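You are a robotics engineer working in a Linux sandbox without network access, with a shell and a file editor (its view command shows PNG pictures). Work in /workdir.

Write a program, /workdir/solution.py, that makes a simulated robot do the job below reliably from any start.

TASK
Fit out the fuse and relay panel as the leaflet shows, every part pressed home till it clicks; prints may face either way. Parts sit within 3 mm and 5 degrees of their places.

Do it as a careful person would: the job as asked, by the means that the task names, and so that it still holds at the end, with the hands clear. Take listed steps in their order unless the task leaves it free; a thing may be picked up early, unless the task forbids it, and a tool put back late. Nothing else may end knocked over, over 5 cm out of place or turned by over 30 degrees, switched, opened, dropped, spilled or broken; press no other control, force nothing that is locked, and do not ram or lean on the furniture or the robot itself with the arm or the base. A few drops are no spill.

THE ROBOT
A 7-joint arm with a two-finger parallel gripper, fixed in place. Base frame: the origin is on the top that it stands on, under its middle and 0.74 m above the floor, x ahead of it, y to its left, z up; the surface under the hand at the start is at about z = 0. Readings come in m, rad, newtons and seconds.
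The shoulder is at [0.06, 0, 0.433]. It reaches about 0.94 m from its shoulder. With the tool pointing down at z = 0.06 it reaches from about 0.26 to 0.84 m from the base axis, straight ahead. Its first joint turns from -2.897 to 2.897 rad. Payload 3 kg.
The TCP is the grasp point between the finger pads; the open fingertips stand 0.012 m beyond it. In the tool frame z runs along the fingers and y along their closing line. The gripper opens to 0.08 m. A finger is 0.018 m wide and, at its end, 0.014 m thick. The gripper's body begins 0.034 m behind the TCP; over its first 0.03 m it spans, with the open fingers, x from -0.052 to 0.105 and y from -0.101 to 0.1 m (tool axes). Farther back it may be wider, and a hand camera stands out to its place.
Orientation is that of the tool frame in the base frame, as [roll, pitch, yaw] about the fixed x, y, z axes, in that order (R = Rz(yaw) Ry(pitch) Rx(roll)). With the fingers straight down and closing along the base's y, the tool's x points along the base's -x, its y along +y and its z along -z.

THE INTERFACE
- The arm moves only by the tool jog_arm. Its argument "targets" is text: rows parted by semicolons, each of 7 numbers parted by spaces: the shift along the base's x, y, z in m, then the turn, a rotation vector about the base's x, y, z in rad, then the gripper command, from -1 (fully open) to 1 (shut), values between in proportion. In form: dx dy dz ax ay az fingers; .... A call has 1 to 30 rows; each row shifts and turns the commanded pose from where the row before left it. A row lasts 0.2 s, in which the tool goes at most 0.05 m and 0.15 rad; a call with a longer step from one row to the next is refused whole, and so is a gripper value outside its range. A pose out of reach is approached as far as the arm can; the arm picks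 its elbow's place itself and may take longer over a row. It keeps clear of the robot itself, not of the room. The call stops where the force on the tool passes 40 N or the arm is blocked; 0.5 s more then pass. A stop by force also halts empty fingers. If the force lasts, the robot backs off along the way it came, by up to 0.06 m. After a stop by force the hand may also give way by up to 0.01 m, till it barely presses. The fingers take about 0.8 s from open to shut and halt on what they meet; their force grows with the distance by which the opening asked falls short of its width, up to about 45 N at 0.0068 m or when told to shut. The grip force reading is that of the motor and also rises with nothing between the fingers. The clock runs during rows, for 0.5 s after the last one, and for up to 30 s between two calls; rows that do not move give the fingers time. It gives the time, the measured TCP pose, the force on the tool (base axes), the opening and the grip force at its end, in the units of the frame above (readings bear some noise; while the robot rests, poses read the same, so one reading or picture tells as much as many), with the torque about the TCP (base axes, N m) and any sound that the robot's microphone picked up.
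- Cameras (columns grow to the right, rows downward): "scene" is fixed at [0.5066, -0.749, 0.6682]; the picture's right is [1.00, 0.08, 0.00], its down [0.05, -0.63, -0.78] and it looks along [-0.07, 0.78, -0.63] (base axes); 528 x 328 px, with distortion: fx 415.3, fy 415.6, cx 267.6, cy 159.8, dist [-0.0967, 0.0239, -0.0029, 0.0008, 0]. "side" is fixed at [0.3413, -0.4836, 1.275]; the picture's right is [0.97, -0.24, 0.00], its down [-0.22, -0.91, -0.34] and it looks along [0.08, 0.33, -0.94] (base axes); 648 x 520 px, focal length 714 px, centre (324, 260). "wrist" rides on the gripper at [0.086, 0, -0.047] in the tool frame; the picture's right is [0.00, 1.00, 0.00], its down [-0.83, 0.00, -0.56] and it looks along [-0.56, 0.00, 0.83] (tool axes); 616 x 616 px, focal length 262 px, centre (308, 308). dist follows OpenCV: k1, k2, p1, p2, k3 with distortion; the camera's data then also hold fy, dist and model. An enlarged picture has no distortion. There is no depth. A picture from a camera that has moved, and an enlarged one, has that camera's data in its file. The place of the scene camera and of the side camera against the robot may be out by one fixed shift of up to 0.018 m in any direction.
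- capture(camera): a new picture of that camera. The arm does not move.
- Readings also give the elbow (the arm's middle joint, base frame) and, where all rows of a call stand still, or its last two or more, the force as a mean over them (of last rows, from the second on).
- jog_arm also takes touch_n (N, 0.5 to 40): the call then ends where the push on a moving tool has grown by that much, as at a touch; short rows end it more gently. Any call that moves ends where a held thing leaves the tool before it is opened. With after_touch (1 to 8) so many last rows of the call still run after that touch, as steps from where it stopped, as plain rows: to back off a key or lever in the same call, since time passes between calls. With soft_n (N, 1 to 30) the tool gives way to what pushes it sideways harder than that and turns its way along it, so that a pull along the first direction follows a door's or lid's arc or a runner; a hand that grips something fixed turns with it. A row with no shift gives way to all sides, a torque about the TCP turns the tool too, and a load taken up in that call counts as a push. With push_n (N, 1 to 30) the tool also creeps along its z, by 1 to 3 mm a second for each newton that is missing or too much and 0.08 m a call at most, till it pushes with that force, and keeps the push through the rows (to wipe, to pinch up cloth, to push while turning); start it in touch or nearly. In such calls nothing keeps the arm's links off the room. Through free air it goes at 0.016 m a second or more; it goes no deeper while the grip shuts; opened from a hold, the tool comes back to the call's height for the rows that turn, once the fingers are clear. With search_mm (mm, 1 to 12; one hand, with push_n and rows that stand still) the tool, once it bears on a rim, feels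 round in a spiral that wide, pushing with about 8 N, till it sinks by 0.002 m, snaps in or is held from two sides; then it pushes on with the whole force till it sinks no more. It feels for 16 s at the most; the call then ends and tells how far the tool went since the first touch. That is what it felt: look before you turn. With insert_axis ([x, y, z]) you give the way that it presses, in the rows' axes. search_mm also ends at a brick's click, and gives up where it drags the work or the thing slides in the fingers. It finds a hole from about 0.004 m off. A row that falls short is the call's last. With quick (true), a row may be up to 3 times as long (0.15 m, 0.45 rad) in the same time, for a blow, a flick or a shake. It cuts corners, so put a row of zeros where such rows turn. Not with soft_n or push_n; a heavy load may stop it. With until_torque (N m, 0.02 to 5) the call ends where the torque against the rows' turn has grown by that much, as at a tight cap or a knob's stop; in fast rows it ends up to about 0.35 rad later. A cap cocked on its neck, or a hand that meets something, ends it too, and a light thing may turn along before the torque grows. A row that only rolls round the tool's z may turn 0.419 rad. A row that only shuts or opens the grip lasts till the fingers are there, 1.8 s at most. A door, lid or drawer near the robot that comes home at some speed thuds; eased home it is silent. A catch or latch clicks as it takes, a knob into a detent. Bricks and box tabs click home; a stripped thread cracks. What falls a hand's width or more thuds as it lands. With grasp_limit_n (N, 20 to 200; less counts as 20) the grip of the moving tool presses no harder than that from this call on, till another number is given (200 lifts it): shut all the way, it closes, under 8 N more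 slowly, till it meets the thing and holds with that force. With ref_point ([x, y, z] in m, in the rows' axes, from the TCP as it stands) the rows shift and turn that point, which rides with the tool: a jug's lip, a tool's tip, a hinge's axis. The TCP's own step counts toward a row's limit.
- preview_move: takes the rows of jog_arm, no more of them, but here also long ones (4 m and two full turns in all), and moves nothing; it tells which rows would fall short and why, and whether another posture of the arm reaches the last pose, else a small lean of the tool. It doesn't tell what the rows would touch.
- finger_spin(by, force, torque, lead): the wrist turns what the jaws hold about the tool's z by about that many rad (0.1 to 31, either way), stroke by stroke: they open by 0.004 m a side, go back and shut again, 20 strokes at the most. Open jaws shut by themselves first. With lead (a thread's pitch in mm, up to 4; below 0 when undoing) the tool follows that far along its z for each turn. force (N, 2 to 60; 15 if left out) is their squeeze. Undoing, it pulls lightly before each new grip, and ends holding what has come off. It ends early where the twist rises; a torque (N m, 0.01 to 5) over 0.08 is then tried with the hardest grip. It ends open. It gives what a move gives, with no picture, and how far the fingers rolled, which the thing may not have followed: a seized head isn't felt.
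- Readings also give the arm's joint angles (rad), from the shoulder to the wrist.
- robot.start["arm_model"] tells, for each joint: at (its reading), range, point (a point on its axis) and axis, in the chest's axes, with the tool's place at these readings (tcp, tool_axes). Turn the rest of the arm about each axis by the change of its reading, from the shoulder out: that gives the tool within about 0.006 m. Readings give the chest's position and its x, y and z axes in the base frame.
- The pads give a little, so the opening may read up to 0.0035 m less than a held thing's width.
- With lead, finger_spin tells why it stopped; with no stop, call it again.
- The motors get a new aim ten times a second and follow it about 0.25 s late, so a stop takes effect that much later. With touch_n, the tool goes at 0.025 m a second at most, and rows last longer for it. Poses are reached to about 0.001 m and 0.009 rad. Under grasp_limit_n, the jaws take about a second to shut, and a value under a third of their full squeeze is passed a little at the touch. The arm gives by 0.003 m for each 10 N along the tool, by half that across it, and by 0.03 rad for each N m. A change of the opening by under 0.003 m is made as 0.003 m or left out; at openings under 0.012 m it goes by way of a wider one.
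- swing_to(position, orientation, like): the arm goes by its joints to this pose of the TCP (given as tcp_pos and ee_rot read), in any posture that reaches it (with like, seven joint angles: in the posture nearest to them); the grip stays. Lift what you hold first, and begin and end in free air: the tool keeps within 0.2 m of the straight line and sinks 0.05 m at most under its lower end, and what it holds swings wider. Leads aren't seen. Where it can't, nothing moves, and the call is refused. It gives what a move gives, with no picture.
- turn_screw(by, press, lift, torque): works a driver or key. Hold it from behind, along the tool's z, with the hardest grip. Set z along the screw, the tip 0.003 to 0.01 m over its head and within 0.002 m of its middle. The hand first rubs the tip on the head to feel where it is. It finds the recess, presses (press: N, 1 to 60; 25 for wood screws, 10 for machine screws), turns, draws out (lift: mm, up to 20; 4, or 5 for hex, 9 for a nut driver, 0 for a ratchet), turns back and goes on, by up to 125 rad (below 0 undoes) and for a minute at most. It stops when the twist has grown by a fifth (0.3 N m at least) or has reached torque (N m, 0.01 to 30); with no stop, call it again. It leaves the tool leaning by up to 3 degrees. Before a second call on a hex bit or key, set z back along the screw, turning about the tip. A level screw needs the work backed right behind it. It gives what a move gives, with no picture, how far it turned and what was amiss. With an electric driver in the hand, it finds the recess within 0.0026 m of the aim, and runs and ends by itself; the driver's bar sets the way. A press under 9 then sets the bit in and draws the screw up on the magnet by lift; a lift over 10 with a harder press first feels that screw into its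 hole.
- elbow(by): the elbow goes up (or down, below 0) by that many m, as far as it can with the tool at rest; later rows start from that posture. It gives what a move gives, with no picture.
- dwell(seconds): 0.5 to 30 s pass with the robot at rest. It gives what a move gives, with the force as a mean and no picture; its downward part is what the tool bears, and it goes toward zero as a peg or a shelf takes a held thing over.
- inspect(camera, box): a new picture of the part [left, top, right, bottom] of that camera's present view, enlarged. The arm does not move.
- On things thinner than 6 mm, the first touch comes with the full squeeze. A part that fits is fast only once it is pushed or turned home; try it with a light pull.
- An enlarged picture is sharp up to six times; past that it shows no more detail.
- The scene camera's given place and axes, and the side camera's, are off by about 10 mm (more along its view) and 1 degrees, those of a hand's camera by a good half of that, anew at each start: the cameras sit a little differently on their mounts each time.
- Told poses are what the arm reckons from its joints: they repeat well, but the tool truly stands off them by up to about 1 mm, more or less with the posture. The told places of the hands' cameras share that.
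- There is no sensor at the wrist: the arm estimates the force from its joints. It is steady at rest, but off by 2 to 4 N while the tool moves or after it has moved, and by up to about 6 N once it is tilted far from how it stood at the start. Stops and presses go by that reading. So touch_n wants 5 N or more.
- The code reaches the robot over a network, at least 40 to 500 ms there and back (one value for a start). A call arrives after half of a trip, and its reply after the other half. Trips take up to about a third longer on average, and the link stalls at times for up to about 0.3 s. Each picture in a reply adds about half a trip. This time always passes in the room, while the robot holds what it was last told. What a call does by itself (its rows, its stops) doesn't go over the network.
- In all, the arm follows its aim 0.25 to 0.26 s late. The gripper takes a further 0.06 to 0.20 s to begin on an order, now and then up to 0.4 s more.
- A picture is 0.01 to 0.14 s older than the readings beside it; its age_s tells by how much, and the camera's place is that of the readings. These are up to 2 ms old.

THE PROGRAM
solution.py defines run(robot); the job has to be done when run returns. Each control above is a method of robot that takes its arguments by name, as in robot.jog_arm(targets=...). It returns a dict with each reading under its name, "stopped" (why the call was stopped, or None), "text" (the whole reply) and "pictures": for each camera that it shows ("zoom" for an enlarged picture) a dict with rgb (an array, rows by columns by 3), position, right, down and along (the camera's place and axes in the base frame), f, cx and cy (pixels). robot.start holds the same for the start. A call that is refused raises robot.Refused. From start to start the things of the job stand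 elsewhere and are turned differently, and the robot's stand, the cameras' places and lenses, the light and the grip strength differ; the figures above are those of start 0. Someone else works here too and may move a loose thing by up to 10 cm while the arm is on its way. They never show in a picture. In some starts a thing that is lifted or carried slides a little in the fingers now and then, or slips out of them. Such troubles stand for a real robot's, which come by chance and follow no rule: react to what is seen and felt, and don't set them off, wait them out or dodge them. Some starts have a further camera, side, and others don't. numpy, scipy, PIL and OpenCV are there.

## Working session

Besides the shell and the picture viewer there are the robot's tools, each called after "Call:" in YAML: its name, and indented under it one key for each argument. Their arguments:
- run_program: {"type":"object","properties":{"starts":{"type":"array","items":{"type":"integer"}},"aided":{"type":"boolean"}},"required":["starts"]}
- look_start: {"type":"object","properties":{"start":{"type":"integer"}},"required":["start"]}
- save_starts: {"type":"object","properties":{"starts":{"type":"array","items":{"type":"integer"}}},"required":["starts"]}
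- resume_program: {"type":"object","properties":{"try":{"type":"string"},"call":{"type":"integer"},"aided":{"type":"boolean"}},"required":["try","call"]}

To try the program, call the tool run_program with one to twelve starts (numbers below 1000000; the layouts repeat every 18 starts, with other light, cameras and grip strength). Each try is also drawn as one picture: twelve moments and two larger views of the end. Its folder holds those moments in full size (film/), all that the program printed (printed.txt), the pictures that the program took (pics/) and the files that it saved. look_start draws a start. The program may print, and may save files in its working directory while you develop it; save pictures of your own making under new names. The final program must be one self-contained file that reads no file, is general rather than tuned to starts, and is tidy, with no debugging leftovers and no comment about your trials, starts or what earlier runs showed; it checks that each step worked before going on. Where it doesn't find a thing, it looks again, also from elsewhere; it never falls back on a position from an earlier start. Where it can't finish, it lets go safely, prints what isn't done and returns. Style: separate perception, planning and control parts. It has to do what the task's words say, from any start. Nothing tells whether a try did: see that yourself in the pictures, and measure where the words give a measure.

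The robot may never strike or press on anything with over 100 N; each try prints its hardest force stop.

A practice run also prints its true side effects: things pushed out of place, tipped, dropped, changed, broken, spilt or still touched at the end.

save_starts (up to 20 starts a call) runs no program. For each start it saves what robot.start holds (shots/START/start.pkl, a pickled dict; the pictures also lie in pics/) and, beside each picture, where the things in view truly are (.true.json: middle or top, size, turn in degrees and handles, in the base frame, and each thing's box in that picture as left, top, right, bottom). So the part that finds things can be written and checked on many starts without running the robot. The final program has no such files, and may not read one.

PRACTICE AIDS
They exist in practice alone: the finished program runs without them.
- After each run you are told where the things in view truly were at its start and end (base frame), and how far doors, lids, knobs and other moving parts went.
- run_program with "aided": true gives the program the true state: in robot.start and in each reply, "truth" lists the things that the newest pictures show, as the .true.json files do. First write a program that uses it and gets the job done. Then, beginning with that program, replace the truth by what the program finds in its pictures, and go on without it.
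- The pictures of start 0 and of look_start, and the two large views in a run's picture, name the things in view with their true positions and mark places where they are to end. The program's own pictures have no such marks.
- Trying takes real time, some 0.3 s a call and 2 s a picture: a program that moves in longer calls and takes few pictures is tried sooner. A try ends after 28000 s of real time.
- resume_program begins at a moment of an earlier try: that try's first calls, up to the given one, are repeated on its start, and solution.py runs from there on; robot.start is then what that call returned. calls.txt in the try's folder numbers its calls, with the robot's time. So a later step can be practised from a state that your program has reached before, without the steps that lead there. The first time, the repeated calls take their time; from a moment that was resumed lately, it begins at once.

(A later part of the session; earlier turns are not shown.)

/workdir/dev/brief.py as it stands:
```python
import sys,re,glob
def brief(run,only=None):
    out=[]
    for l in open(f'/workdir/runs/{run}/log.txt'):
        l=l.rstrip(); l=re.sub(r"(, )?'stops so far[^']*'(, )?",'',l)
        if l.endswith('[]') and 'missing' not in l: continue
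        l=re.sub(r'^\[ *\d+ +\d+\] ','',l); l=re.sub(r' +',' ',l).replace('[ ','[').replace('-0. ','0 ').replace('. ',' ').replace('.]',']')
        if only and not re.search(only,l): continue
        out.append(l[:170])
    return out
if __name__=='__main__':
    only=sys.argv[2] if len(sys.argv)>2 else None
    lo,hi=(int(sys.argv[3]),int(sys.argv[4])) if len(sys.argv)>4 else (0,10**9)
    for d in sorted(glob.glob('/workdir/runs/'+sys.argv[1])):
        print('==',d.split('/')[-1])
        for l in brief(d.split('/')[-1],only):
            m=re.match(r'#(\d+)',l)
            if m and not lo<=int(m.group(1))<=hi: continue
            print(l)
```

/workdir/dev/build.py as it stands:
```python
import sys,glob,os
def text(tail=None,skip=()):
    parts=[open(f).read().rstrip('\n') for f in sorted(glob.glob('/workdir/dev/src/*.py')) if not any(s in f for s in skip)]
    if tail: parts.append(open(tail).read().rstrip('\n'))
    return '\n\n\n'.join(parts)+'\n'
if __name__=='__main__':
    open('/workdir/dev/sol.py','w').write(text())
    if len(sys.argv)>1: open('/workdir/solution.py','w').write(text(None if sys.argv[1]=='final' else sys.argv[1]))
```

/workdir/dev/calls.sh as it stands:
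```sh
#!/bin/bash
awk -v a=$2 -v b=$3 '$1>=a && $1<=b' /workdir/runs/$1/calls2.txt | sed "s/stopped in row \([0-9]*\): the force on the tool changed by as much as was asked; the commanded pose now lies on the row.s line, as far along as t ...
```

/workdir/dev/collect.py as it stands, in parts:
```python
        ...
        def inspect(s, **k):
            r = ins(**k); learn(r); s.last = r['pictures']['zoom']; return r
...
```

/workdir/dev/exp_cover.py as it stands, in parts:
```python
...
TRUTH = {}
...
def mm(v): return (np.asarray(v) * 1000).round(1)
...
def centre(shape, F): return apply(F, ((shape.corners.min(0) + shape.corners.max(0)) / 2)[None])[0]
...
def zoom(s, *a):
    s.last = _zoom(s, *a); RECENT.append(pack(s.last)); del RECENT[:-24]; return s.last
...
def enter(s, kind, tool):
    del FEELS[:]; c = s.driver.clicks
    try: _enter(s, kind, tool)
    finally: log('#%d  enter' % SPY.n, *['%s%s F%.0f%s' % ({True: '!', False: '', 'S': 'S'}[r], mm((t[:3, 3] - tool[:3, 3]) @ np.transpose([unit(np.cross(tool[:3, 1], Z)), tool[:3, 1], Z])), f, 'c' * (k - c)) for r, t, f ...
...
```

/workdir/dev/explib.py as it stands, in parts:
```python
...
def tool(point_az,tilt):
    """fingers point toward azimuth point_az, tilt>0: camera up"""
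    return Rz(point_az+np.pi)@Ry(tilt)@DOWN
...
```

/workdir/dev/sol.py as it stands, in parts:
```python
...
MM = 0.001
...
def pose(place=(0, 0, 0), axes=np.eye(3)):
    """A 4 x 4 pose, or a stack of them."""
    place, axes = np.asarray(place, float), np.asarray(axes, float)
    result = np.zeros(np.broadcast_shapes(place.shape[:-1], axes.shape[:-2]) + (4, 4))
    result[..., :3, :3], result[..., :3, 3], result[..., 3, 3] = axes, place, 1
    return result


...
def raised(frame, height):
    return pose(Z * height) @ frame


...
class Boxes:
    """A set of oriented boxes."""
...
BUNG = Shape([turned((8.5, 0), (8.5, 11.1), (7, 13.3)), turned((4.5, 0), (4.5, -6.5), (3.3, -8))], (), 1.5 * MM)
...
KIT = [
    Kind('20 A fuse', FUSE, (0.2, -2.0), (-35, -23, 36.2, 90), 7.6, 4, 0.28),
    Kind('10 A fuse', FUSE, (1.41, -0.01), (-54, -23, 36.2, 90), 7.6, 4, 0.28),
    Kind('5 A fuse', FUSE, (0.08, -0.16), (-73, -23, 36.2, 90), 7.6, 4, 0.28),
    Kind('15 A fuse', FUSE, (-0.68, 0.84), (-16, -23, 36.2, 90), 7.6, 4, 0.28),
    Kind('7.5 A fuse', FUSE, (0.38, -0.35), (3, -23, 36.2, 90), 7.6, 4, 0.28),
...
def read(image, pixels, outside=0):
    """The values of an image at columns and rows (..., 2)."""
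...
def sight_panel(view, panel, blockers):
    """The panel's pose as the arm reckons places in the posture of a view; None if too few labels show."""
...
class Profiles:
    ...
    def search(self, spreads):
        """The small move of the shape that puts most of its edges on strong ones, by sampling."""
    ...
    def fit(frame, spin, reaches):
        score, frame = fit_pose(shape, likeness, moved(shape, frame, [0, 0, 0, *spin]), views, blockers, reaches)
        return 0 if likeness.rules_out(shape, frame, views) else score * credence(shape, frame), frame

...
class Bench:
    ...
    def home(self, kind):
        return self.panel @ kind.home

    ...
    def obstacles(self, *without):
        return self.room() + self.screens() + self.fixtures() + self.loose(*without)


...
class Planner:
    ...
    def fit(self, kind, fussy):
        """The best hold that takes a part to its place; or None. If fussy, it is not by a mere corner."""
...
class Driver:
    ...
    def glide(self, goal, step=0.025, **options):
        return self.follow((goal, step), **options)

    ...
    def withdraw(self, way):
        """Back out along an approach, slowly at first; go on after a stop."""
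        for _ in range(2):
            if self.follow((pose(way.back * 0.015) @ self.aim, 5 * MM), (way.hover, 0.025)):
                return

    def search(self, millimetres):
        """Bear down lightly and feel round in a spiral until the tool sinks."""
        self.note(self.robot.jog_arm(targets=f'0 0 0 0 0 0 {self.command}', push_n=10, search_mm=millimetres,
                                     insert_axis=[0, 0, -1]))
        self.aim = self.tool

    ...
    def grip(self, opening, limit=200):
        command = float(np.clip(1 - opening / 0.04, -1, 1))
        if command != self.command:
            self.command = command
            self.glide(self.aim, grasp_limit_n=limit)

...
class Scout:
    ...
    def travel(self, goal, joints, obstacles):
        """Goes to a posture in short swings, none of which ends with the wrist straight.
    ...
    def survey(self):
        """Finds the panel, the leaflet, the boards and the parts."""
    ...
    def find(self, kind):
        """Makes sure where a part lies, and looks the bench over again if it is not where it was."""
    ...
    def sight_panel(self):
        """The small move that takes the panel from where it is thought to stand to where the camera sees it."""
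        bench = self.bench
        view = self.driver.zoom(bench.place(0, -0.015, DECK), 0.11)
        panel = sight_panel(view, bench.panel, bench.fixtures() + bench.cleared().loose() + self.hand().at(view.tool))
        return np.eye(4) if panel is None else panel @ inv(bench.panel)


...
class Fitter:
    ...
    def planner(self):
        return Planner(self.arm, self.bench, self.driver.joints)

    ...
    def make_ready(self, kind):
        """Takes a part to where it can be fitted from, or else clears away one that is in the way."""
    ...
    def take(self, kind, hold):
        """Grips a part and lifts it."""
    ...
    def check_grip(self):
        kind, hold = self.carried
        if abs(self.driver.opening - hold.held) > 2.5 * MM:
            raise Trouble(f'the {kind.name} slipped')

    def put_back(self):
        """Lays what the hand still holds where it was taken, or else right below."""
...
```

```bash
cd /workdir/dev; bash calls.sh 032_start75 816 826 250; bash calls.sh 031_start85 861 875 250; python3 - <<'E'
import glob,re
from brief import brief
for d in sorted(glob.glob('/workdir/runs/0[23]*')):
    run=d.split('/')[-1]
    try: L=brief(run)
    except FileNotFoundError: continue
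    for i,l in enumerate(L):
        if ' take test port bung FIT' in l:
            S=[x for x in L[i:i+14] if re.search('took|enter \[|enter !|press [-!0-9]|held',x)][:4]
            print(run[:3]+run[9:],l.split('lean')[1].replace('closing','')[:40],'|',' | '.join(' '.join(x.split()[1:]).split('err')[0][:44] for x in S).replace('held False','H').replace('took','').replace(' of 17.0',''))
E
```

```text
816 1345.3 {'-0.000132 0.000113 -0.013902 0.000166 0.000299 -0.000089 1.000000 x5'} [0.5343, 0.2569, 0.0914] [3.136, 0.665, -0.529] F [2.3, 1.0, 0.2] w 0.0143 41.6 q [0.307, 0.796, 0.054, 1.827, 0.532, 1.045, -2.656] 0 []
818 1349.2 {'0 0 -0.004786 0 0 0 1.000000 x16', 'touch_n': 16} [0.534, 0.2572, 0.0512] [3.132, 0.671, -0.53] F [-4.2, -4.3, 11.5] w 0.0156 42.2 q [0.298, 0.897, 0.066, 1.772, 0.529, 1.011, -2.672] 0 []
819 1351.1 {'0 0 0 0 0 0 0.475000 x1', 'grasp_limit_n': 200} [0.5344, 0.257, 0.0522] [3.132, 0.671, -0.53] F [2.4, 0.4, -0.8] w 0.0207 0.1 q [0.297, 0.894, 0.066, 1.773, 0.527, 1.011, -2.67] 0 []
820 1353.1 {'0 0 0.005000 0 0 0 0.475000 x7'} [0.5346, 0.2566, 0.1602] [3.14, 0.663, -0.527] F [2.1, 0.2, -2.5] w 0.0205 0.0 q [0.274, 0.642, 0.082, 1.89, 0.496, 1.122, -2.601] 0 []
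821 1354.3 {'0 0 0 0 0 0 1.000000 x1', 'grasp_limit_n': 200} [0.5349, 0.2568, 0.1604] [3.14, 0.663, -0.525] F [2.5, 0.4, -2.7] w 0.0 32.7 q [0.274, 0.642, 0.082, 1.888, 0.496, 1.124, -2.601] 0 []
822 1356.0 swing_to {} [0.5288, 0.2603, 0.1712] [3.138, 0.002, 0.002] F [1.8, -0.2, -1.8] w 0.0 32.0 q [0.536, 0.426, -0.026, 2.258, 0.021, 0.461, -2.651] [0.51, 0.42, 0.0, 2.26, 0.0, 0.46, -2.64] []
823 1357.6 {'0 0 -0.016300 0 0 0 1.000000 x5'} [0.529, 0.26, 0.09] [3.138, 0.004, 0.0] F [0.0, 1.3, -0.4] w 0.0 32.3 q [0.513, 0.635, -0.005, 2.197, 0.005, 0.314, -2.639] 0 []
824 1362.0 {'0 0 -0.004000 0 0 0 1.000000 x19', 'touch_n': 36} [0.5291, 0.2606, 0.055] [3.138, 0.004, 0.0] F [1.9, -0.6, -2.0] w 0.0 32.0 q [0.506, 0.731, 0.0, 2.154, -0.005, 0.26, -2.63] 0 []
825 1364.1 {'0 0 0.005000 0 0 0 1.000000 x8'} [0.5291, 0.26, 0.1723] [3.14, 0.0, 0.0] F [0.4, -0.2, -1.8] w 0.0 32.2 q [0.504, 0.422, 0.002, 2.262, -0.005, 0.457, -2.632] 0 []
826 1365.5 swing_to {} [0.5383, 0.2423, 0.2077] [-3.058, 0.207, -0.513] F [1.2, -1.7, -2.2] w 0.0 32.6 q [0.415, 0.358, 0.016, 2.22, 0.356, 0.649, -2.482] [0.41, 0.36, 0.02, 2.22, 0.35, 0.65, -2.48] []
861 1292.7 {'-0.000181 0.000052 -0.013893 0.000155 0.000358 -0.000050 1.000000 x5'} [0.4843, 0.3061, 0.0913] [3.138, 0.663, -0.527] F [-0.2, 1.3, 2.2] w 0.0142 36.4 q [0.22, 0.763, 0.264, 1.955, 0.457, 0.895, -2.538] 0 []
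863 1296.6 {'0 0 -0.004786 0 0 0 1.000000 x16', 'touch_n': 16} [0.4843, 0.3069, 0.0522] [-3.142, 0.669, -0.524] F [-1.6, 3.0, 14.9] w 0.0157 36.0 q [0.237, 0.862, 0.248, 1.901, 0.464, 0.859, -2.569] 0 []
864 1298.4 {'0 0 0 0 0 0 0.475000 x1', 'grasp_limit_n': 200} [0.4842, 0.3069, 0.0526] [-3.142, 0.669, -0.524] F [1.1, 2.7, 2.8] w 0.0209 0.3 q [0.236, 0.86, 0.25, 1.902, 0.464, 0.859, -2.569] 0 []
865 1300.3 {'0 0 0.005000 0 0 0 0.475000 x7'} [0.4845, 0.3052, 0.1609] [-3.142, 0.667, -0.526] F [1.7, 1.0, -0.1] w 0.0206 0.1 q [0.19, 0.6, 0.288, 2.016, 0.459, 0.991, -2.498] 0 []
866 1301.5 {'0 0 0 0 0 0 1.000000 x1', 'grasp_limit_n': 200} [0.4843, 0.3057, 0.1607] [3.14, 0.663, -0.525] F [2.2, 1.3, 1.3] w 0.0 28.2 q [0.192, 0.6, 0.288, 2.018, 0.457, 0.988, -2.494] 0 []
867 1303.0 swing_to {} [0.4789, 0.3093, 0.1715] [-3.142, -0.002, -0.002] F [1.1, 0.7, -1.6] w 0.0 28.3 q [0.637, 0.394, 0.0, 2.318, -0.002, 0.428, -2.503] [0.64, 0.39, -0.0, 2.32, -0.0, 0.43, -2.51] []
868 1304.6 {'0 0 -0.016300 0 0 0 1.000000 x5'} [0.4786, 0.3094, 0.0895] [-3.142, 0.0, -0.004] F [-0.3, -0.5, 1.9] w 0.0 28.1 q [0.623, 0.613, 0.01, 2.255, -0.024, 0.274, -2.485] 0 []
869 1308.9 {'0 0 -0.004000 0 0 0 1.000000 x19', 'touch_n': 36} [0.4804, 0.3104, 0.0623] [3.14, -0.004, -0.004] F [1.0, 0.2, 16.7] w 0.0 27.8 q [0.625, 0.693, 0.007, 2.215, -0.038, 0.232, -2.471] 0 []
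870 1310.0 {'0 0 0 0 0 0 1.000000 x3', 'touch_n': 36} [0.4808, 0.3107, 0.062] [3.138, -0.005, -0.003] F [1.1, -0.8, 19.0] w 0.0 28.1 q [0.627, 0.695, 0.005, 2.213, -0.038, 0.232, -2.47] 0 []
871 1311.2 {'0 0 0 0 0 0 1.000000 x3', 'touch_n': 36} [0.4809, 0.3107, 0.0614] [3.136, -0.005, -0.003] F [0.1, -0.9, 25.2] w 0.0 27.5 q [0.628, 0.696, 0.003, 2.211, -0.04, 0.232, -2.468] 0 []
872 1312.1 {'0 0 0 0 0 0 1.000000 x2', 'touch_n': 36} [0.4811, 0.3108, 0.0615] [3.136, -0.005, -0.003] F [0.5, -0.6, 25.4] w 0.0 27.7 q [0.628, 0.696, 0.003, 2.211, -0.04, 0.232, -2.468] 0 []
873 1313.1 {'0 0 0 0 0 0 1.000000 x2', 'touch_n': 36} [0.4812, 0.3109, 0.0615] [3.138, -0.005, -0.003] F [1.0, 0.2, 26.1] w 0.0 28.0 q [0.628, 0.696, 0.003, 2.211, -0.04, 0.232, -2.468] 0 []
874 1315.2 {'0 0 0.005000 0 0 0 1.000000 x8'} [0.4783, 0.3094, 0.1722] [3.141, -0.002, -0.002] F [-0.1, -0.5, -1.0] w 0.0 28.0 q [0.604, 0.393, 0.03, 2.32, -0.03, 0.429, -2.482] 0 []
875 1316.7 swing_to {} [0.4894, 0.2824, 0.2043] [-3.067, 0.206, -0.525] F [-0.1, 0.9, -2.0] w 0.0 28.4 q [0.476, 0.314, 0.072, 2.313, 0.361, 0.578, -2.372] [0.53, 0.31, 0.02, 2.31, 0.39, 0.58, -2.39] []
0261  52->38  [1 0 0] [0 6.8 11.8] |  14.3 | H [0.1 -2.3 -0.3] [-0.6 -0.1 0.2]  | enter [0.7 0 0 ] F10 | press -1.3 F12c
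0262  52->38  [1 0 -0] [0 6.8 11.8] |  14.5 | H [0.1 -4 0 ] [0 0.1 0.1]  | enter [-0.3 0 -0.1] F10 | press -1.9 F9c
0263  52->38  [1 0 -0] [0 6.8 11.8] |  14.5 | H [-0.2 -4.5 1.2] [-0.9 -0.1 0.1]  | enter [-0.7 0.4 0.6] F11 | press -0.7 F11c
0264  50->40  [1 0 -0] [0 6.9 11.8] |  14.2 | H [0.4 -2.2 1 ] [-0.9 0.3 0.2]  | enter [0.2 -0.8 -0.7] F12 | press -1.0 F12c
0266  52->38  [1 0 0] [0 6.8 11.8] |  14.1 | H [0 -2.2 1.1] [-1.6 0.1 0.1]  | jog_arm ['the tool went since the first touc | enter ![-0.6 0 3 ] F-2 S[-0.5 0.8 -1.3] F1 [
0267  52->38  [1 0 -0] [0 6.8 11.8] |  14.4 | H [-0.1 -3 -0.4] [-0.9 0 -0.1]  | enter [0.1 -0.8 0.4] F11 | press -0.4 F11c
02754  52->38  [1 0 -0] [0 6.8 11.8] |  14.5 | H [0.4 -2.1 0.5] [-0.2 0.3 0.1]  | enter [0 0.1 -0.6] F9 | press -1.1 F11c
02759  52->38  [1 0 -0] [0 6.8 11.8] |  14.7 | H [-0.2 -1.9 0.6] [-0.7 0 0 ]  | enter [1.2 0.2 -0.5] F8 | press -1.0 F10c
02762  52->38  [1 0 0] [0 6.8 11.8] |  14.3 | H [0.3 -2.4 0.2] [-1 0 0.2]  | enter [-0.8 0.1 0.1] F10 | press -1.0 F13c
02763  47->43  [1 0 -0] [0 7.1 11.8] |  14.4 | H [0 -2.7 0.6] [-0.7 0 0 ]  | jog_arm ['the tool went since the first touc | enter ![0 0.4 3.1] F3 S[0.2 0.6 -0.1] F2 [0.
02763  52->38  [1 0 0] [0 6.8 11.8] |  16.0 | H [-0.1 -1.6 1.1] [-0.4 0.1 0.1]  | enter [0 0.8 0.1] F10 | press -1.4 F11c
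02764  52->38  [1 0 -0] [0 6.8 11.8] |  14.5 | H [-0.1 -3.4 0.7] [-0.9 0 0.1]  | enter [-0.6 0 1 ] F9 | press -0.6 F9c
02765  52->38  [1 0 0] [0 6.8 11.8] |  14.4 | H [0.2 -3.6 -0.7] [0.3 0 0.1]  | enter [-0.9 -0.3 0.5] F13 | press -0.9 F13c
02866  52->38  [1 0 -0] [0 6.8 11.8] |  14.7 | H [-0.2 -3 1.1] [-0.4 0 0 ]  | jog_arm ['the tool went since the first touc | enter ![0 0 3.1] F4 S[-0.2 1.2 -1 ] F4 [-0.3
02867  52->38  [1 0 -0] [0 6.8 11.8] |  14.6 | H [0.5 -3.4 0.2] [-0.2 0.1 0.3]  | enter [-0.5 -0.4 0.5] F9 | press 0.1 F13c
02868  52->38  [1 0 -0] [0 6.8 14.8] |  14.3 | held True [0.1 -3.5 -3 ] [-1.2 -0.1 0.1]  |  13.9
02868  52->38  [1 0 0] [0 6.8 14.8] |  13.9 | H [0.1 -2.9 0.2] [-0.4 0.2 0.2]  | enter [-0.9 -0.4 -0.3] F9 | press -2.0 F8c
02869  44->46  [1 0 0] [0 7.2 11.8] |  14.4 | H [-0.1 -2.3 0.7] [-0.4 0.1 0.1]  | enter [0.8 0.1 -0.3] F13 | press -1.4 F10c
02870  52->38  [1 0 0] [0 6.8 11.8] |  16.1 | H [0.1 0.6 0 ] [-0.8 0 0.1]  | enter [-0.7 0 -0.9] F11 | press -1.1 F13c
02871  52->38  [1 0 -0] [0 6.8 11.8] |  14.3 | H [-0.2 -3.4 -0.9] [-1.4 -0.1 0 ]  | enter [-0.8 0.2 0.8] F14 | press -0.2 F11c
03168  52->38  [1 0 -0] [0 6.8 11.8] |  14.3 | H [0.1 -2.1 0 ] [-0.1 -0.2 0 ]  | enter [-0.2 0 -0.4] F12 | press -0.2 F14c
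03170  52->38  [1 0 -0] [0 6.8 11.8] |  14.3 | H [0 -2.8 0.4] [-0.9 0.1 0.2]  | enter [-0.8 0.3 -0.3] F12 | press -1.0 F12c
03171  52->38  [1 0 0] [0 6.8 11.8] |  14.3 | H [0.1 -2.3 0 ] [0 0 0.1]  | enter [-0.3 -0.4 0.2] F13 | press -1.1 F12c
03185  52->38  [1 0 -0] [0 6.8 11.8] |  14.5 | H [0.2 -3.3 -1.4] [-1.6 0.1 -0.1]  | enter [0 -0.9 0.9] F15 | press 2.1 F17 1.8 F19 1.2 F25 1.3 F25 1.3 F2
03185  52->38  [1 0 -0] [0 6.8 17.8] |  15.4 | H [0.2 -1.9 -0.7] [1.6 0 -0.1]  | enter [-0.3 -1 0 ] F13 | press -0.7 F12c
03187  44->46  [1 0 0] [0 7.2 11.8] |  14.2 | H [0 -3.1 -0.1] [0 0.1 0.1]  | enter [-0.1 -0.5 0.2] F13 | press -0.4 F13c
03189  52->38  [1 0 -0] [0 6.8 11.8] |  14.6 | H [-0.2 -1.9 0.9] [-1.3 0 0 ]  | jog_arm ['the tool went since the first touc | enter ![0.4 0.8 1.3] F5 S[0.6 0.7 -1.1] F4 [
03270  52->38  [1 0 -0] [0 6.8 11.8] |  14.3 | H [0 -2.7 0.5] [-0.6 0.1 0.2]  | enter [-0.8 0.5 -0.4] F11 | press -1.2 F12c
03272  52->38  [1 0 0] [0 6.8 11.8] |  14.4 | H [0 -2 0] [-1.6 0 0.2]  | enter [1.1 -0.7 0 ] F12 | press 2.6 F16 2.4 F21 -1.6 F19c
03273  52->38  [1 0 0] [0 6.8 11.8] |  14.2 | H [0 -3.4 0.7] [-0.8 0 -0.1]  | enter [-0.3 0.2 -0.1] F8 | press 0.0 F12c
03274  52->38  [1 0 0] [0 6.8 11.8] |  14.2 | H [-0.1 -2.9 -0.3] [-0.7 0 0.2]  | enter [0.1 -0.9 -0.1] F10 | press -0.9 F12c
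03275  52->38  [1 0 0] [0 6.8 11.8] |  14.3 | H [0 -3.1 -1.2] [-0.8 0.1 0.1]  | enter [0.1 0.4 0.3] F12 | press -5.0 F-2
03275  52->38  [1 0 0] [0 6.8 11.8] |  14.3 | H [0 -3.2 0.8] [-0.5 0 0 ]  | enter [-0.3 0.6 0.5] F10 | press -0.9 F9c
03289  52->38  [1 0 -0] [0 6.8 11.8] |  16.3 | H [-0.1 -2.9 -1.4] [9.2 0 0.2]  | jog_arm ['the tool went since the first touc | enter ![-0.8 0 2.9] F5 S[0.1 1 -1.8] F4 [0 1<stdin>:9: SyntaxWarning: invalid escape sequence '\['
```

```bash
cd /workdir/dev; python3 - <<'E'
import glob,re
from brief import brief
for d in sorted(glob.glob('/workdir/runs/0[23]*')):
    run=d.split('/')[-1]
    try: L=brief(run); C={int(l.split()[0]):l for l in open(d+'/calls2.txt')}
    except FileNotFoundError: continue
    for i,l in enumerate(L):
        if ' take test port bung FIT' in l:
            e=[x for x in L[i:i+14] if re.search(r'enter [\[!]',x)]; h=[x for x in L[i:i+14] if ' held ' in x]
            if not e or not h: continue
            n=int(e[0].split()[0][1:]); m=int(h[0].split()[0][1:])-1
            def f(k):
                s=C[k]; return eval(re.search(r'F (\[.*?\])',s).group(1)), float(re.search(r' w ([\d.]+)',s).group(1))*1000, eval(re.search(r'\} (\[.*?\])',s).group(1)), float(re.search(r' w [\d.]+ ([\d.]+)',s).group(1))
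            a,b,c=f(m),f(n),f(n+1); p=[x for x in L[i:i+14] if re.search('press [-!0-9]',x)]
            print(run[:3]+run[9:],'w %.1f %.1f %.1f'%(a[1],b[1],c[1]),'grip',a[3],'dF',[round(x-y,1) for x,y in zip(b[0],a[0])],'dz %.1f'%(1000*(c[2][2]-b[2][2])),'err',h[0].split('err')[1][:22],p[0].split('press')[1][:14] if p else '')
E
```

```text
0261 w 14.3 15.7 20.7 grip 34.9 dF [-4.8, 0.1, 11.2] dz 0.2 err  [-0.1 -0.3 0.8] tilt   -1.3 F12c
0262 w 14.5 15.8 20.8 grip 32.7 dF [-3.1, -0.4, 8.7] dz 1.0 err  [0.4 0.9 0.3] tilt 0/  -1.9 F9c
0263 w 14.5 15.8 20.8 grip 37.0 dF [-1.7, -5.2, 11.9] dz 1.0 err  [1.3 0.1 -0.4] tilt 0  -0.7 F11c
0264 w 14.2 15.7 20.7 grip 38.0 dF [-1.5, -6.1, 10.4] dz 0.2 err  [-0.5 0.3 -0.7] tilt   -1.0 F12c
0266 w 14.1 15.6 20.7 grip 39.2 dF [-3.8, 0.0, 9.1] dz 0.2 err  [0.2 0.7 -0.1] tilt 0  -0.5 F13c
0267 w 14.4 15.8 20.9 grip 33.3 dF [-3.0, -0.7, 11.6] dz 0.2 err  [-0.3 0.3 1.4] tilt 0  -0.4 F11c
02754 w 14.5 15.7 20.9 grip 36.7 dF [-3.2, 0.5, 7.8] dz 0.2 err  [0 0.6 -0.3] tilt 0/0  -1.1 F11c
02759 w 14.7 15.9 21.0 grip 27.6 dF [-5.8, -1.3, 10.5] dz 0.1 err  [-0.1 0.5 -1 ] tilt 0  -1.0 F10c
02762 w 14.3 15.7 20.7 grip 37.3 dF [-2.1, 1.0, 8.8] dz 0.1 err  [1 1.3 0.2] tilt 0/0  -1.0 F13c
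02763 w 14.4 15.6 20.7 grip 31.6 dF [-4.9, 1.6, 12.3] dz 0.4 err  [-0.1 0.8 0.4] tilt 0  1.5 F14 1.3 F
02763 w 16.0 16.0 20.7 grip 32.2 dF [-5.8, 1.1, 11.6] dz 1.1 err  [-0.4 0.7 -0.2] tilt   -1.4 F11c
02764 w 14.5 15.9 20.7 grip 28.4 dF [-3.2, -3.2, 10.0] dz 0.3 err  [0.4 0.2 -0.2] tilt 0  -0.6 F9c
02765 w 14.4 15.6 20.7 grip 41.2 dF [-2.7, -0.7, 10.3] dz 0.1 err  [-0.4 -0.3 0.4] tilt   -0.9 F13c
02866 w 14.7 16.0 20.8 grip 27.5 dF [-0.5, 5.6, 8.8] dz 0.2 err  [0.4 -0.7 -1.1] tilt   -1.2 F12c
02867 w 14.6 15.8 20.9 grip 26.9 dF [0.1, -3.0, 5.8] dz 0.3 err  [-0.5 0.4 0.7] tilt 0  0.1 F13c
02868 w 13.9 15.6 21.4 grip 34.7 dF [-3.5, 0.7, 8.4] dz 0.1 err  [-0.4 -1 1.3] tilt 0/  -2.0 F8c
02869 w 14.4 16.0 20.8 grip 36.1 dF [2.4, -4.0, 11.1] dz -0.1 err  [-0.2 0.4 0.4] tilt 0  -1.4 F10c
02870 w 16.1 15.7 21.0 grip 37.3 dF [-2.5, -0.7, 8.0] dz 0.0 err  [-0.5 1.7 0.1] tilt 0  -1.1 F13c
02871 w 14.3 15.7 20.6 grip 38.4 dF [-1.3, -3.9, 11.9] dz 0.5 err  [-0.8 -0.1 1.1] tilt   -0.2 F11c
03168 w 14.3 15.6 20.7 grip 35.0 dF [-1.5, 3.2, 10.2] dz 0.3 err  [-0.8 0.2 0.9] tilt 0  -0.2 F14c
03170 w 14.3 15.7 20.6 grip 36.9 dF [-1.3, -1.2, 9.9] dz 0.0 err  [-0.8 0.7 0.5] tilt 0  -1.0 F12c
03171 w 14.3 15.7 20.6 grip 38.3 dF [-1.9, 0.6, 9.9] dz 0.2 err  [-0.3 -0.4 0.4] tilt   -1.1 F12c
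03185 w 14.2 15.7 20.9 grip 36.4 dF [-1.4, 1.7, 12.7] dz 0.4 err  [0.3 -0.1 1.7] tilt 0  2.1 F17 1.8 F
03185 w 15.4 15.4 21.5 grip 35.6 dF [-0.1, 1.0, 9.7] dz 0.3 err  [0.7 -0.9 0.6] tilt 0  -0.7 F12c
03187 w 14.2 15.7 20.7 grip 39.7 dF [-1.5, -2.7, 11.8] dz 0.4 err  [-0.4 -0.4 1.2] tilt   -0.4 F13c
03189 w 14.6 16.0 20.7 grip 26.9 dF [-3.6, -1.1, 8.0] dz 0.3 err  [0.1 0.6 0.3] tilt 0/  -1.5 F14c
03270 w 14.3 15.7 20.6 grip 36.6 dF [-1.7, -3.5, 7.9] dz 0.0 err  [-1.3 0.7 0.6] tilt 0  -1.2 F12c
03272 w 14.4 15.7 20.8 grip 34.2 dF [-3.8, 3.2, 12.8] dz 0.4 err  [-1.4 1.3 0 ] tilt 0/  2.6 F16 2.4 F
03273 w 14.2 15.7 20.7 grip 38.8 dF [-2.2, -2.3, 9.8] dz 0.2 err  [0.4 0.7 -0.9] tilt 0  0.0 F12c
03274 w 14.2 15.8 20.8 grip 41.3 dF [-1.6, -1.6, 9.4] dz -0.5 err  [0.1 0.8 0.7] tilt 0/  -0.9 F12c
03275 w 14.3 15.6 20.7 grip 41.6 dF [-6.5, -5.3, 11.3] dz 1.0 err  [0.3 0.4 1.3] tilt 0/  -5.0 F-2
03275 w 14.3 15.8 20.7 grip 41.9 dF [-5.7, -4.1, 11.1] dz 1.1 err  [0 0.6 -0.6] tilt 0/0  -0.9 F9c
03289 w 16.3 16.0 21.1 grip 26.9 dF [-1.4, -2.9, 5.8] dz 0.1 err  [-0.8 -0.9 0.5] tilt   -1.6 F14c
```

```bash
cd /workdir/dev; cat > ../solution.py <<'E'
def run(robot):
    def show(tag):
        r = robot.inspect(camera='wrist', box=[208, 208, 408, 408])
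        t = [x for x in r.get('truth') or [] if 'bung' in x['name']]
        print(tag, [(x['centre'], x.get('tilt')) for x in t])
    def jog(rows, **k):
        r = robot.jog_arm(targets=rows, **k)
        print('  ', r['tcp_pos'], r['ee_rot'], r['ft_force'], r['grip_width'], [l for l in r['text'].splitlines() if l.startswith('heard')])
    show('held')
    jog('0 0 0 0 0 0 0.475', grasp_limit_n=200)
    show('opened')
    for n in range(3):
        jog('0 0 0.005 0 0 0 0.475')
        show('up')
E
```

```text
(no output)
```

Call:
resume_program:
  try: "032_start75"
  call: 818
  aided: true

```text
start 75: the program ran to its end; ended at 1342 s after 9 calls; force stops 0; side effects: none; picture: runs/033_start75/film.png
truly, at the start (base frame, m): five amp fuse middle [0.253, 0.255, 0.01], turned 36.0 degrees; ten amp fuse middle [0.341, 0.238, 0.01], turned 48.0 degrees; twenty amp fuse middle [0.563, 0.155, 0.002], turned -30.0 degrees; fifteen amp fuse middle [0.32, 0.391, 0.002], turned -138.0 degrees; seven and a half amp fuse middle [0.435, 0.41, 0.002], turned -129.0 degrees; thirty amp fuse middle [0.413, 0.13, 0.002], turned -28.0 degrees; starter relay middle [0.653, 0.35, 0.01], turned -48.0 degrees; lamp relay middle [0.323, 0.192, 0.01], turned -76.0 degrees; flasher unit middle [0.825, 0.224, 0.013], turned -121.0 degrees; ignition unit middle [0.837, 0.167, 0.011], turned -48.0 degrees; diode block middle [0.443, 0.08, 0.007], turned 164.0 degrees; test port bung middle [0.463, 0.372, 0.009], turned -85.0 degrees; fuse cover middle [0.143, 0.453, 0.01], turned -13.0 degrees; leaflet middle [0.451, 0.555, 0.133], turned -3.0 degrees; relay parts board middle [0.69, 0.25, 0.01], turned 0.0 degrees; fuse parts board middle [0.196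, 0.209, 0.009], turned -4.0 degrees
truly, at the end (base frame, m): five amp fuse middle [0.377, 0.258, 0.039], turned 180.0 degrees; ten amp fuse middle [0.396, 0.257, 0.04], turned 180.0 degrees; twenty amp fuse middle [0.415, 0.257, 0.04], turned 180.0 degrees; fifteen amp fuse middle [0.434, 0.258, 0.039], turned 0.0 degrees; seven and a half amp fuse middle [0.453, 0.258, 0.039], turned 0.0 degrees; thirty amp fuse middle [0.472, 0.258, 0.04], turned 0.0 degrees; starter relay middle [0.379, 0.308, 0.044], turned -180.0 degrees; lamp relay middle [0.417, 0.308, 0.044], turned 0.0 degrees; flasher unit middle [0.456, 0.308, 0.047], turned -1.0 degrees; ignition unit middle [0.509, 0.308, 0.051], turned -180.0 degrees; diode block middle [0.501, 0.257, 0.051], turned 178.0 degrees; test port bung middle [0.529, 0.26, 0.045], turned 162.0 degrees; fuse cover middle [0.425, 0.257, 0.044], turned 0.0 degrees; relay parts board middle [0.69, 0.25, 0.01], turned 0.0 degrees; leaflet middle [0.451, 0.555, 0.133], turned -3.0 degrees; fuse parts board middle [0.196, 0.21, 0.009], turned -4.0 degrees
held [([0.529, 0.26, 0.045], 2)]
   [0.535, 0.2575, 0.1605] [3.14, 0.665, -0.527] [2.1, 0.5, -1.4] 0.0207 []
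opened [([0.529, 0.26, 0.045], 2)]
   [0.5346, 0.2571, 0.1654] [3.14, 0.665, -0.527] [3.0, 0.2, -1.8] 0.0207 []
up [([0.529, 0.26, 0.045], 2)]
   [0.5352, 0.257, 0.1707] [3.14, 0.665, -0.527] [1.5, 0.8, -3.3] 0.0207 []
up [([0.529, 0.26, 0.045], 2)]
   [0.5357, 0.2565, 0.1756] [3.142, 0.665, -0.527] [3.0, 0.7, -2.3] 0.0207 []
up [([0.529, 0.26, 0.045], 2)]
```

```bash
cd /workdir/runs; sed -n 812,824p 032_start75/calls.txt | cut -c1-150; wc -l 032_start75/calls.txt; head -3 033_start75/calls.txt | cut -c1-200;  tail -12 033_start75/calls.txt | cut -c1-150; cd ../dev; python3 brief.py '032_start75' '.' 740 802
```

```text
812 1343.5 s swing_to
813 1343.5 s inspect
814 1345.3 s jog_arm
815 1345.4 s inspect
816 1349.2 s jog_arm
817 1351.1 s jog_arm
818 1353.1 s jog_arm
819 1354.3 s jog_arm
820 1356.0 s swing_to
821 1357.6 s jog_arm
822 1362.0 s jog_arm
823 1364.1 s jog_arm
824 1365.5 s swing_to
925 032_start75/calls.txt
1 1.1 s jog_arm
2 2.4 s swing_to
3 2.4 s inspect
816 1333.9 s jog_arm
817 1336.2 s jog_arm
818 1338.2 s jog_arm
819 1338.3 s inspect
820 1339.2 s jog_arm
821 1339.2 s inspect
822 1340.1 s jog_arm
823 1340.1 s inspect
824 1341.0 s jog_arm
825 1341.0 s inspect
826 1341.9 s jog_arm
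827 1341.9 s inspect
== 032_start75
#745 DONE ignition unit
#745 press 0.4 F14 -0.4 F18c
#753 examine diode block True 0.51 [-6.3 -195.7 6.5] [0 1 -0] err [-0.4 0.2 -0.8] tilt 90/90
#753 take diode block FIT cost 2.5 lean 44->46 closing [1 0 0] [0 9.2 30.5]
#757 sight 0.80 [0.2 -0.1 0 ] 0.1
#758 down 0.8 [-0.7 0.2 0.9 -0.1 -0.1 -0.1]
#760 took 16.9 of 18.0
#764 panel [0.4 -0.3 0 0 0 0 ]
#766 held False [0.1 -1.2 -0.7] [7.7 -0.1 0 ] err [0.5 -0.6 0.3] tilt 0/0
#767 enter [-0.4 -0.1 -1.4] F6
#775 DONE diode block
#775 press -0.4 F14c
#782 examine test port bung True 0.46 [13.1 92 8.5] [0 1 -0] err [0 0.3 -0.8] tilt 90/90
#782 take test port bung move cost 3.7 lean 15->15 closing [0 0 1] [-1 8.4 2.7]
#786 sight 0.63 [-0.2 0 0 ] -0.0
#787 down 0.0 [0.4 -0.1 -0.6 0.1 0.1 -0.2]
#789 took 19.2 of 21.3
#795 set down [150 -160 8.5]
#802 examine test port bung True 0.52 [151.1 -158.8 8.5] [0 1 -0] err [0.2 0.6 0.2] tilt 90/90
#802 take test port bung FIT cost 2.1 lean 52->38 closing [1 0 0] [0 6.8 11.8]
end 927 475632
```

View /workdir/runs/033_start75/film.png

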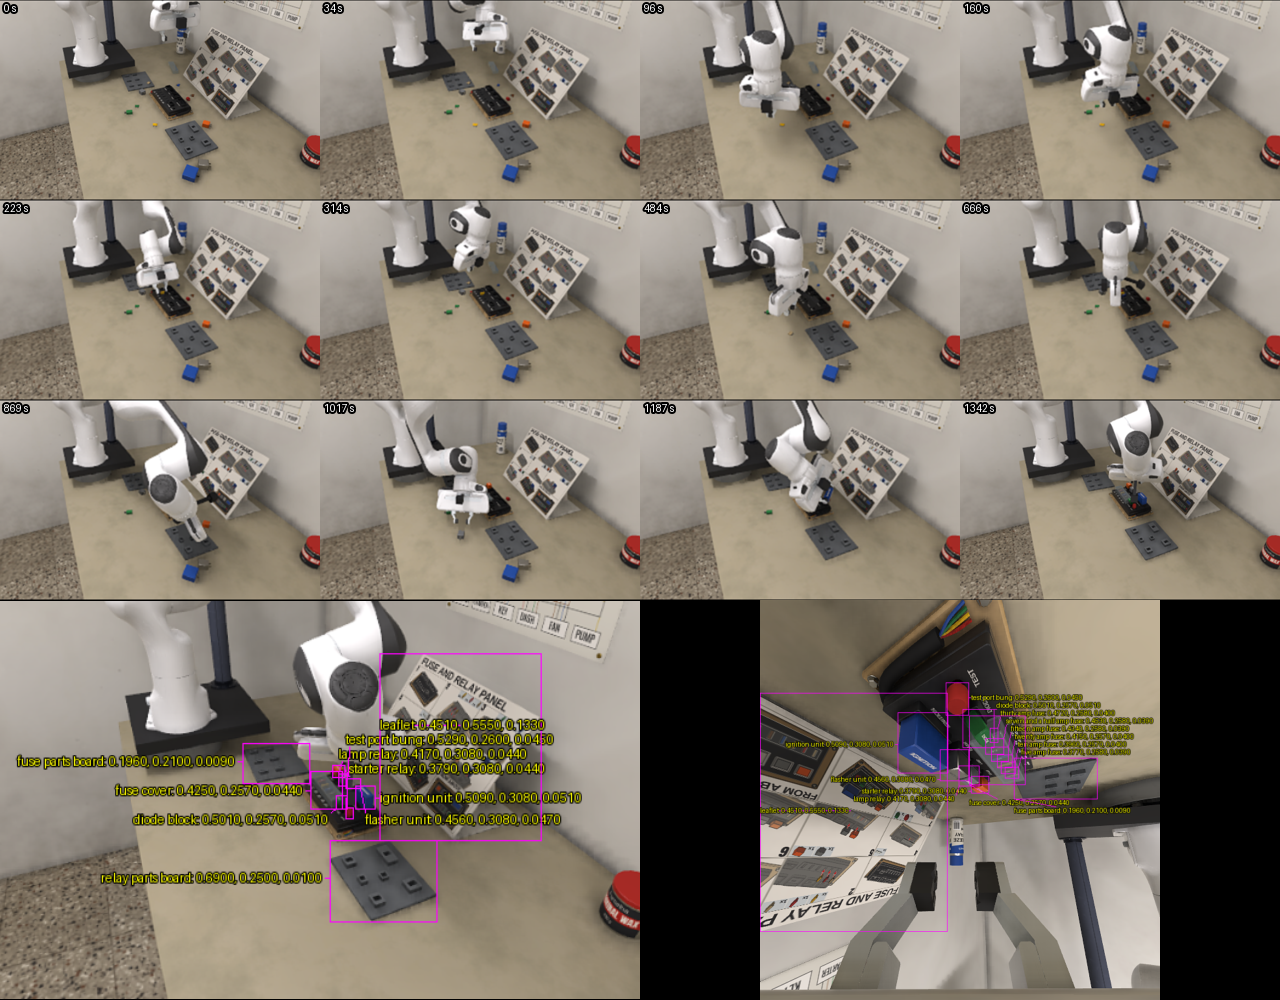

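```bash
cd /workdir/dev; cat exp_cover.py | tail -30; cat > exp_bung.py <<'E'
exec(open('/dev/null').read())
E
python3 - <<'E'
t=open('/workdir/dev/tail.py').read()
t+='''

def bung_truth(f):
    f.driver.zoom(f.bench.home(KIT[-1])[:3, 3], 0.03)
    t = TRUTH.get('test port bung'); return '%s/%s' % (mm(np.array(t['centre']) - centre(BUNG, f.bench.home(KIT[-1]))).round(), t.get('tilt'))
def fit_out(f):
    f.scout.survey(); k = KIT[-1]; d = f.driver; n = 0
    for attempt in range(22):
        if n >= 8: break
        try:
            f.bench.shunned = []
            f.scout.find(k)
            h = f.planner().fit(k, True)
            if h is None or f.bench.parts[k][2, 2] > 0.9: f.make_ready(k); continue
            f.take(k, h); way = h.leave
            for rep in range(3):
                f.scout.travel(way.hover, way.joints, f.bench.obstacles(k)); f.check_grip()
                if rep == 0: goal = f.scout.sight_panel() @ h.goal
                d.glide(raised(goal @ h.local, 0.04), 0.015); f.check_grip()
                f.enter(k, goal @ h.local); n += 1
                a = bung_truth(f); at = d.tool; F = d.force
                gentle = n % 2 == 0
                if gentle: d.glide(pose(d.tool[:3, 3] - d.aim[:3, 3] + Z * 0.3 * MM) @ d.aim)
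                F2 = d.force
                d.grip(h.width + (9 * MM if gentle else 4 * MM)); b = bung_truth(f)
                f.carried, f.scout.load = None, Boxes()
                d.withdraw(way); c = bung_truth(f)
                print('gentle' if gentle else 'plain ', F.round(0), F2.round(0), a, b, c)
                f.bench.parts[k] = goal
                if abs(TRUTH['test port bung']['tilt']) > 20: break
                d.grip(h.width + 9 * MM)
                d.glide(raised(goal @ h.local, 0.01)); d.glide(raised(goal @ h.local, 0.0), 0.003); d.grip(0)
                h.held, f.carried = d.opening, (k, h); d.withdraw(way); f.check_grip()
            else:
                f.put_back(); f.bench.parts[k] = h.take.tool @ inv(h.local)
        except Trouble as e:
            print('trouble', e); f.put_back()
'''
open('/workdir/dev/exp_bung.py','w').write(t)
E
python3 build.py exp_bung.py
```

```text
def state(s):
    b = s.bench
    pickle.dump(dict(n=SPY.n, panel=b.panel, table=b.table, leaflet=b.leaflet, boards=b.boards, parts={k.name: f for k, f in b.parts.items()}, fitted=[k.name for k in b.fitted], error=s.driver.mount.error, told=s.driver.mount.told(), joints=s.driver.joints, start={k: v for k, v in SPY.start.items() if k != 'pictures'}), open('state_%03d.pkl' % SPY.n, 'wb'))
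wrap(Fitter, 'planner', None, state)
_run = run
def run(robot):
    global SPY
    SPY = Spy(robot)
    try: _run(SPY)
    except Exception: log(traceback.format_exc()[-900:])
    log('end', SPY.n, resource.getrusage(0).ru_maxrss)
def fit_out(fitter):
    global lies_well
    fitter.scout.survey()
    kind = KIT[6]; bench = fitter.bench
    side = int(round(bench.panel[0, 3] * 100)) in (55, 50)
    fitter.scout.find(kind)
    real = lies_well
    if side:
        lies_well = lambda shape, frame: abs(frame[2, 1]) > 0.9
        Planner.fitting_holds, fh = (lambda s, k, f, h: s.moving_holds(k, f, h, (0,))), Planner.fitting_holds
    else:
        bench.parts[kind] = moved(COVER, bench.parts[kind], [0, 0, 0, np.pi, 0, 0])
    for _ in range(2):
        log('spoil', side, fitter.shift(kind, (0, 15)))
        if lies_well(COVER, bench.parts[kind]): break
    if side: Planner.fitting_holds = fh
    lies_well = real
    bench.parts[kind] = laid(COVER, pose(middle(COVER, bench.parts[kind])) @ turn(Z * heading(bench.parts[kind][:, 0])) @ pose(-COVER.middle), 0)
    fitter.install(kind)
```

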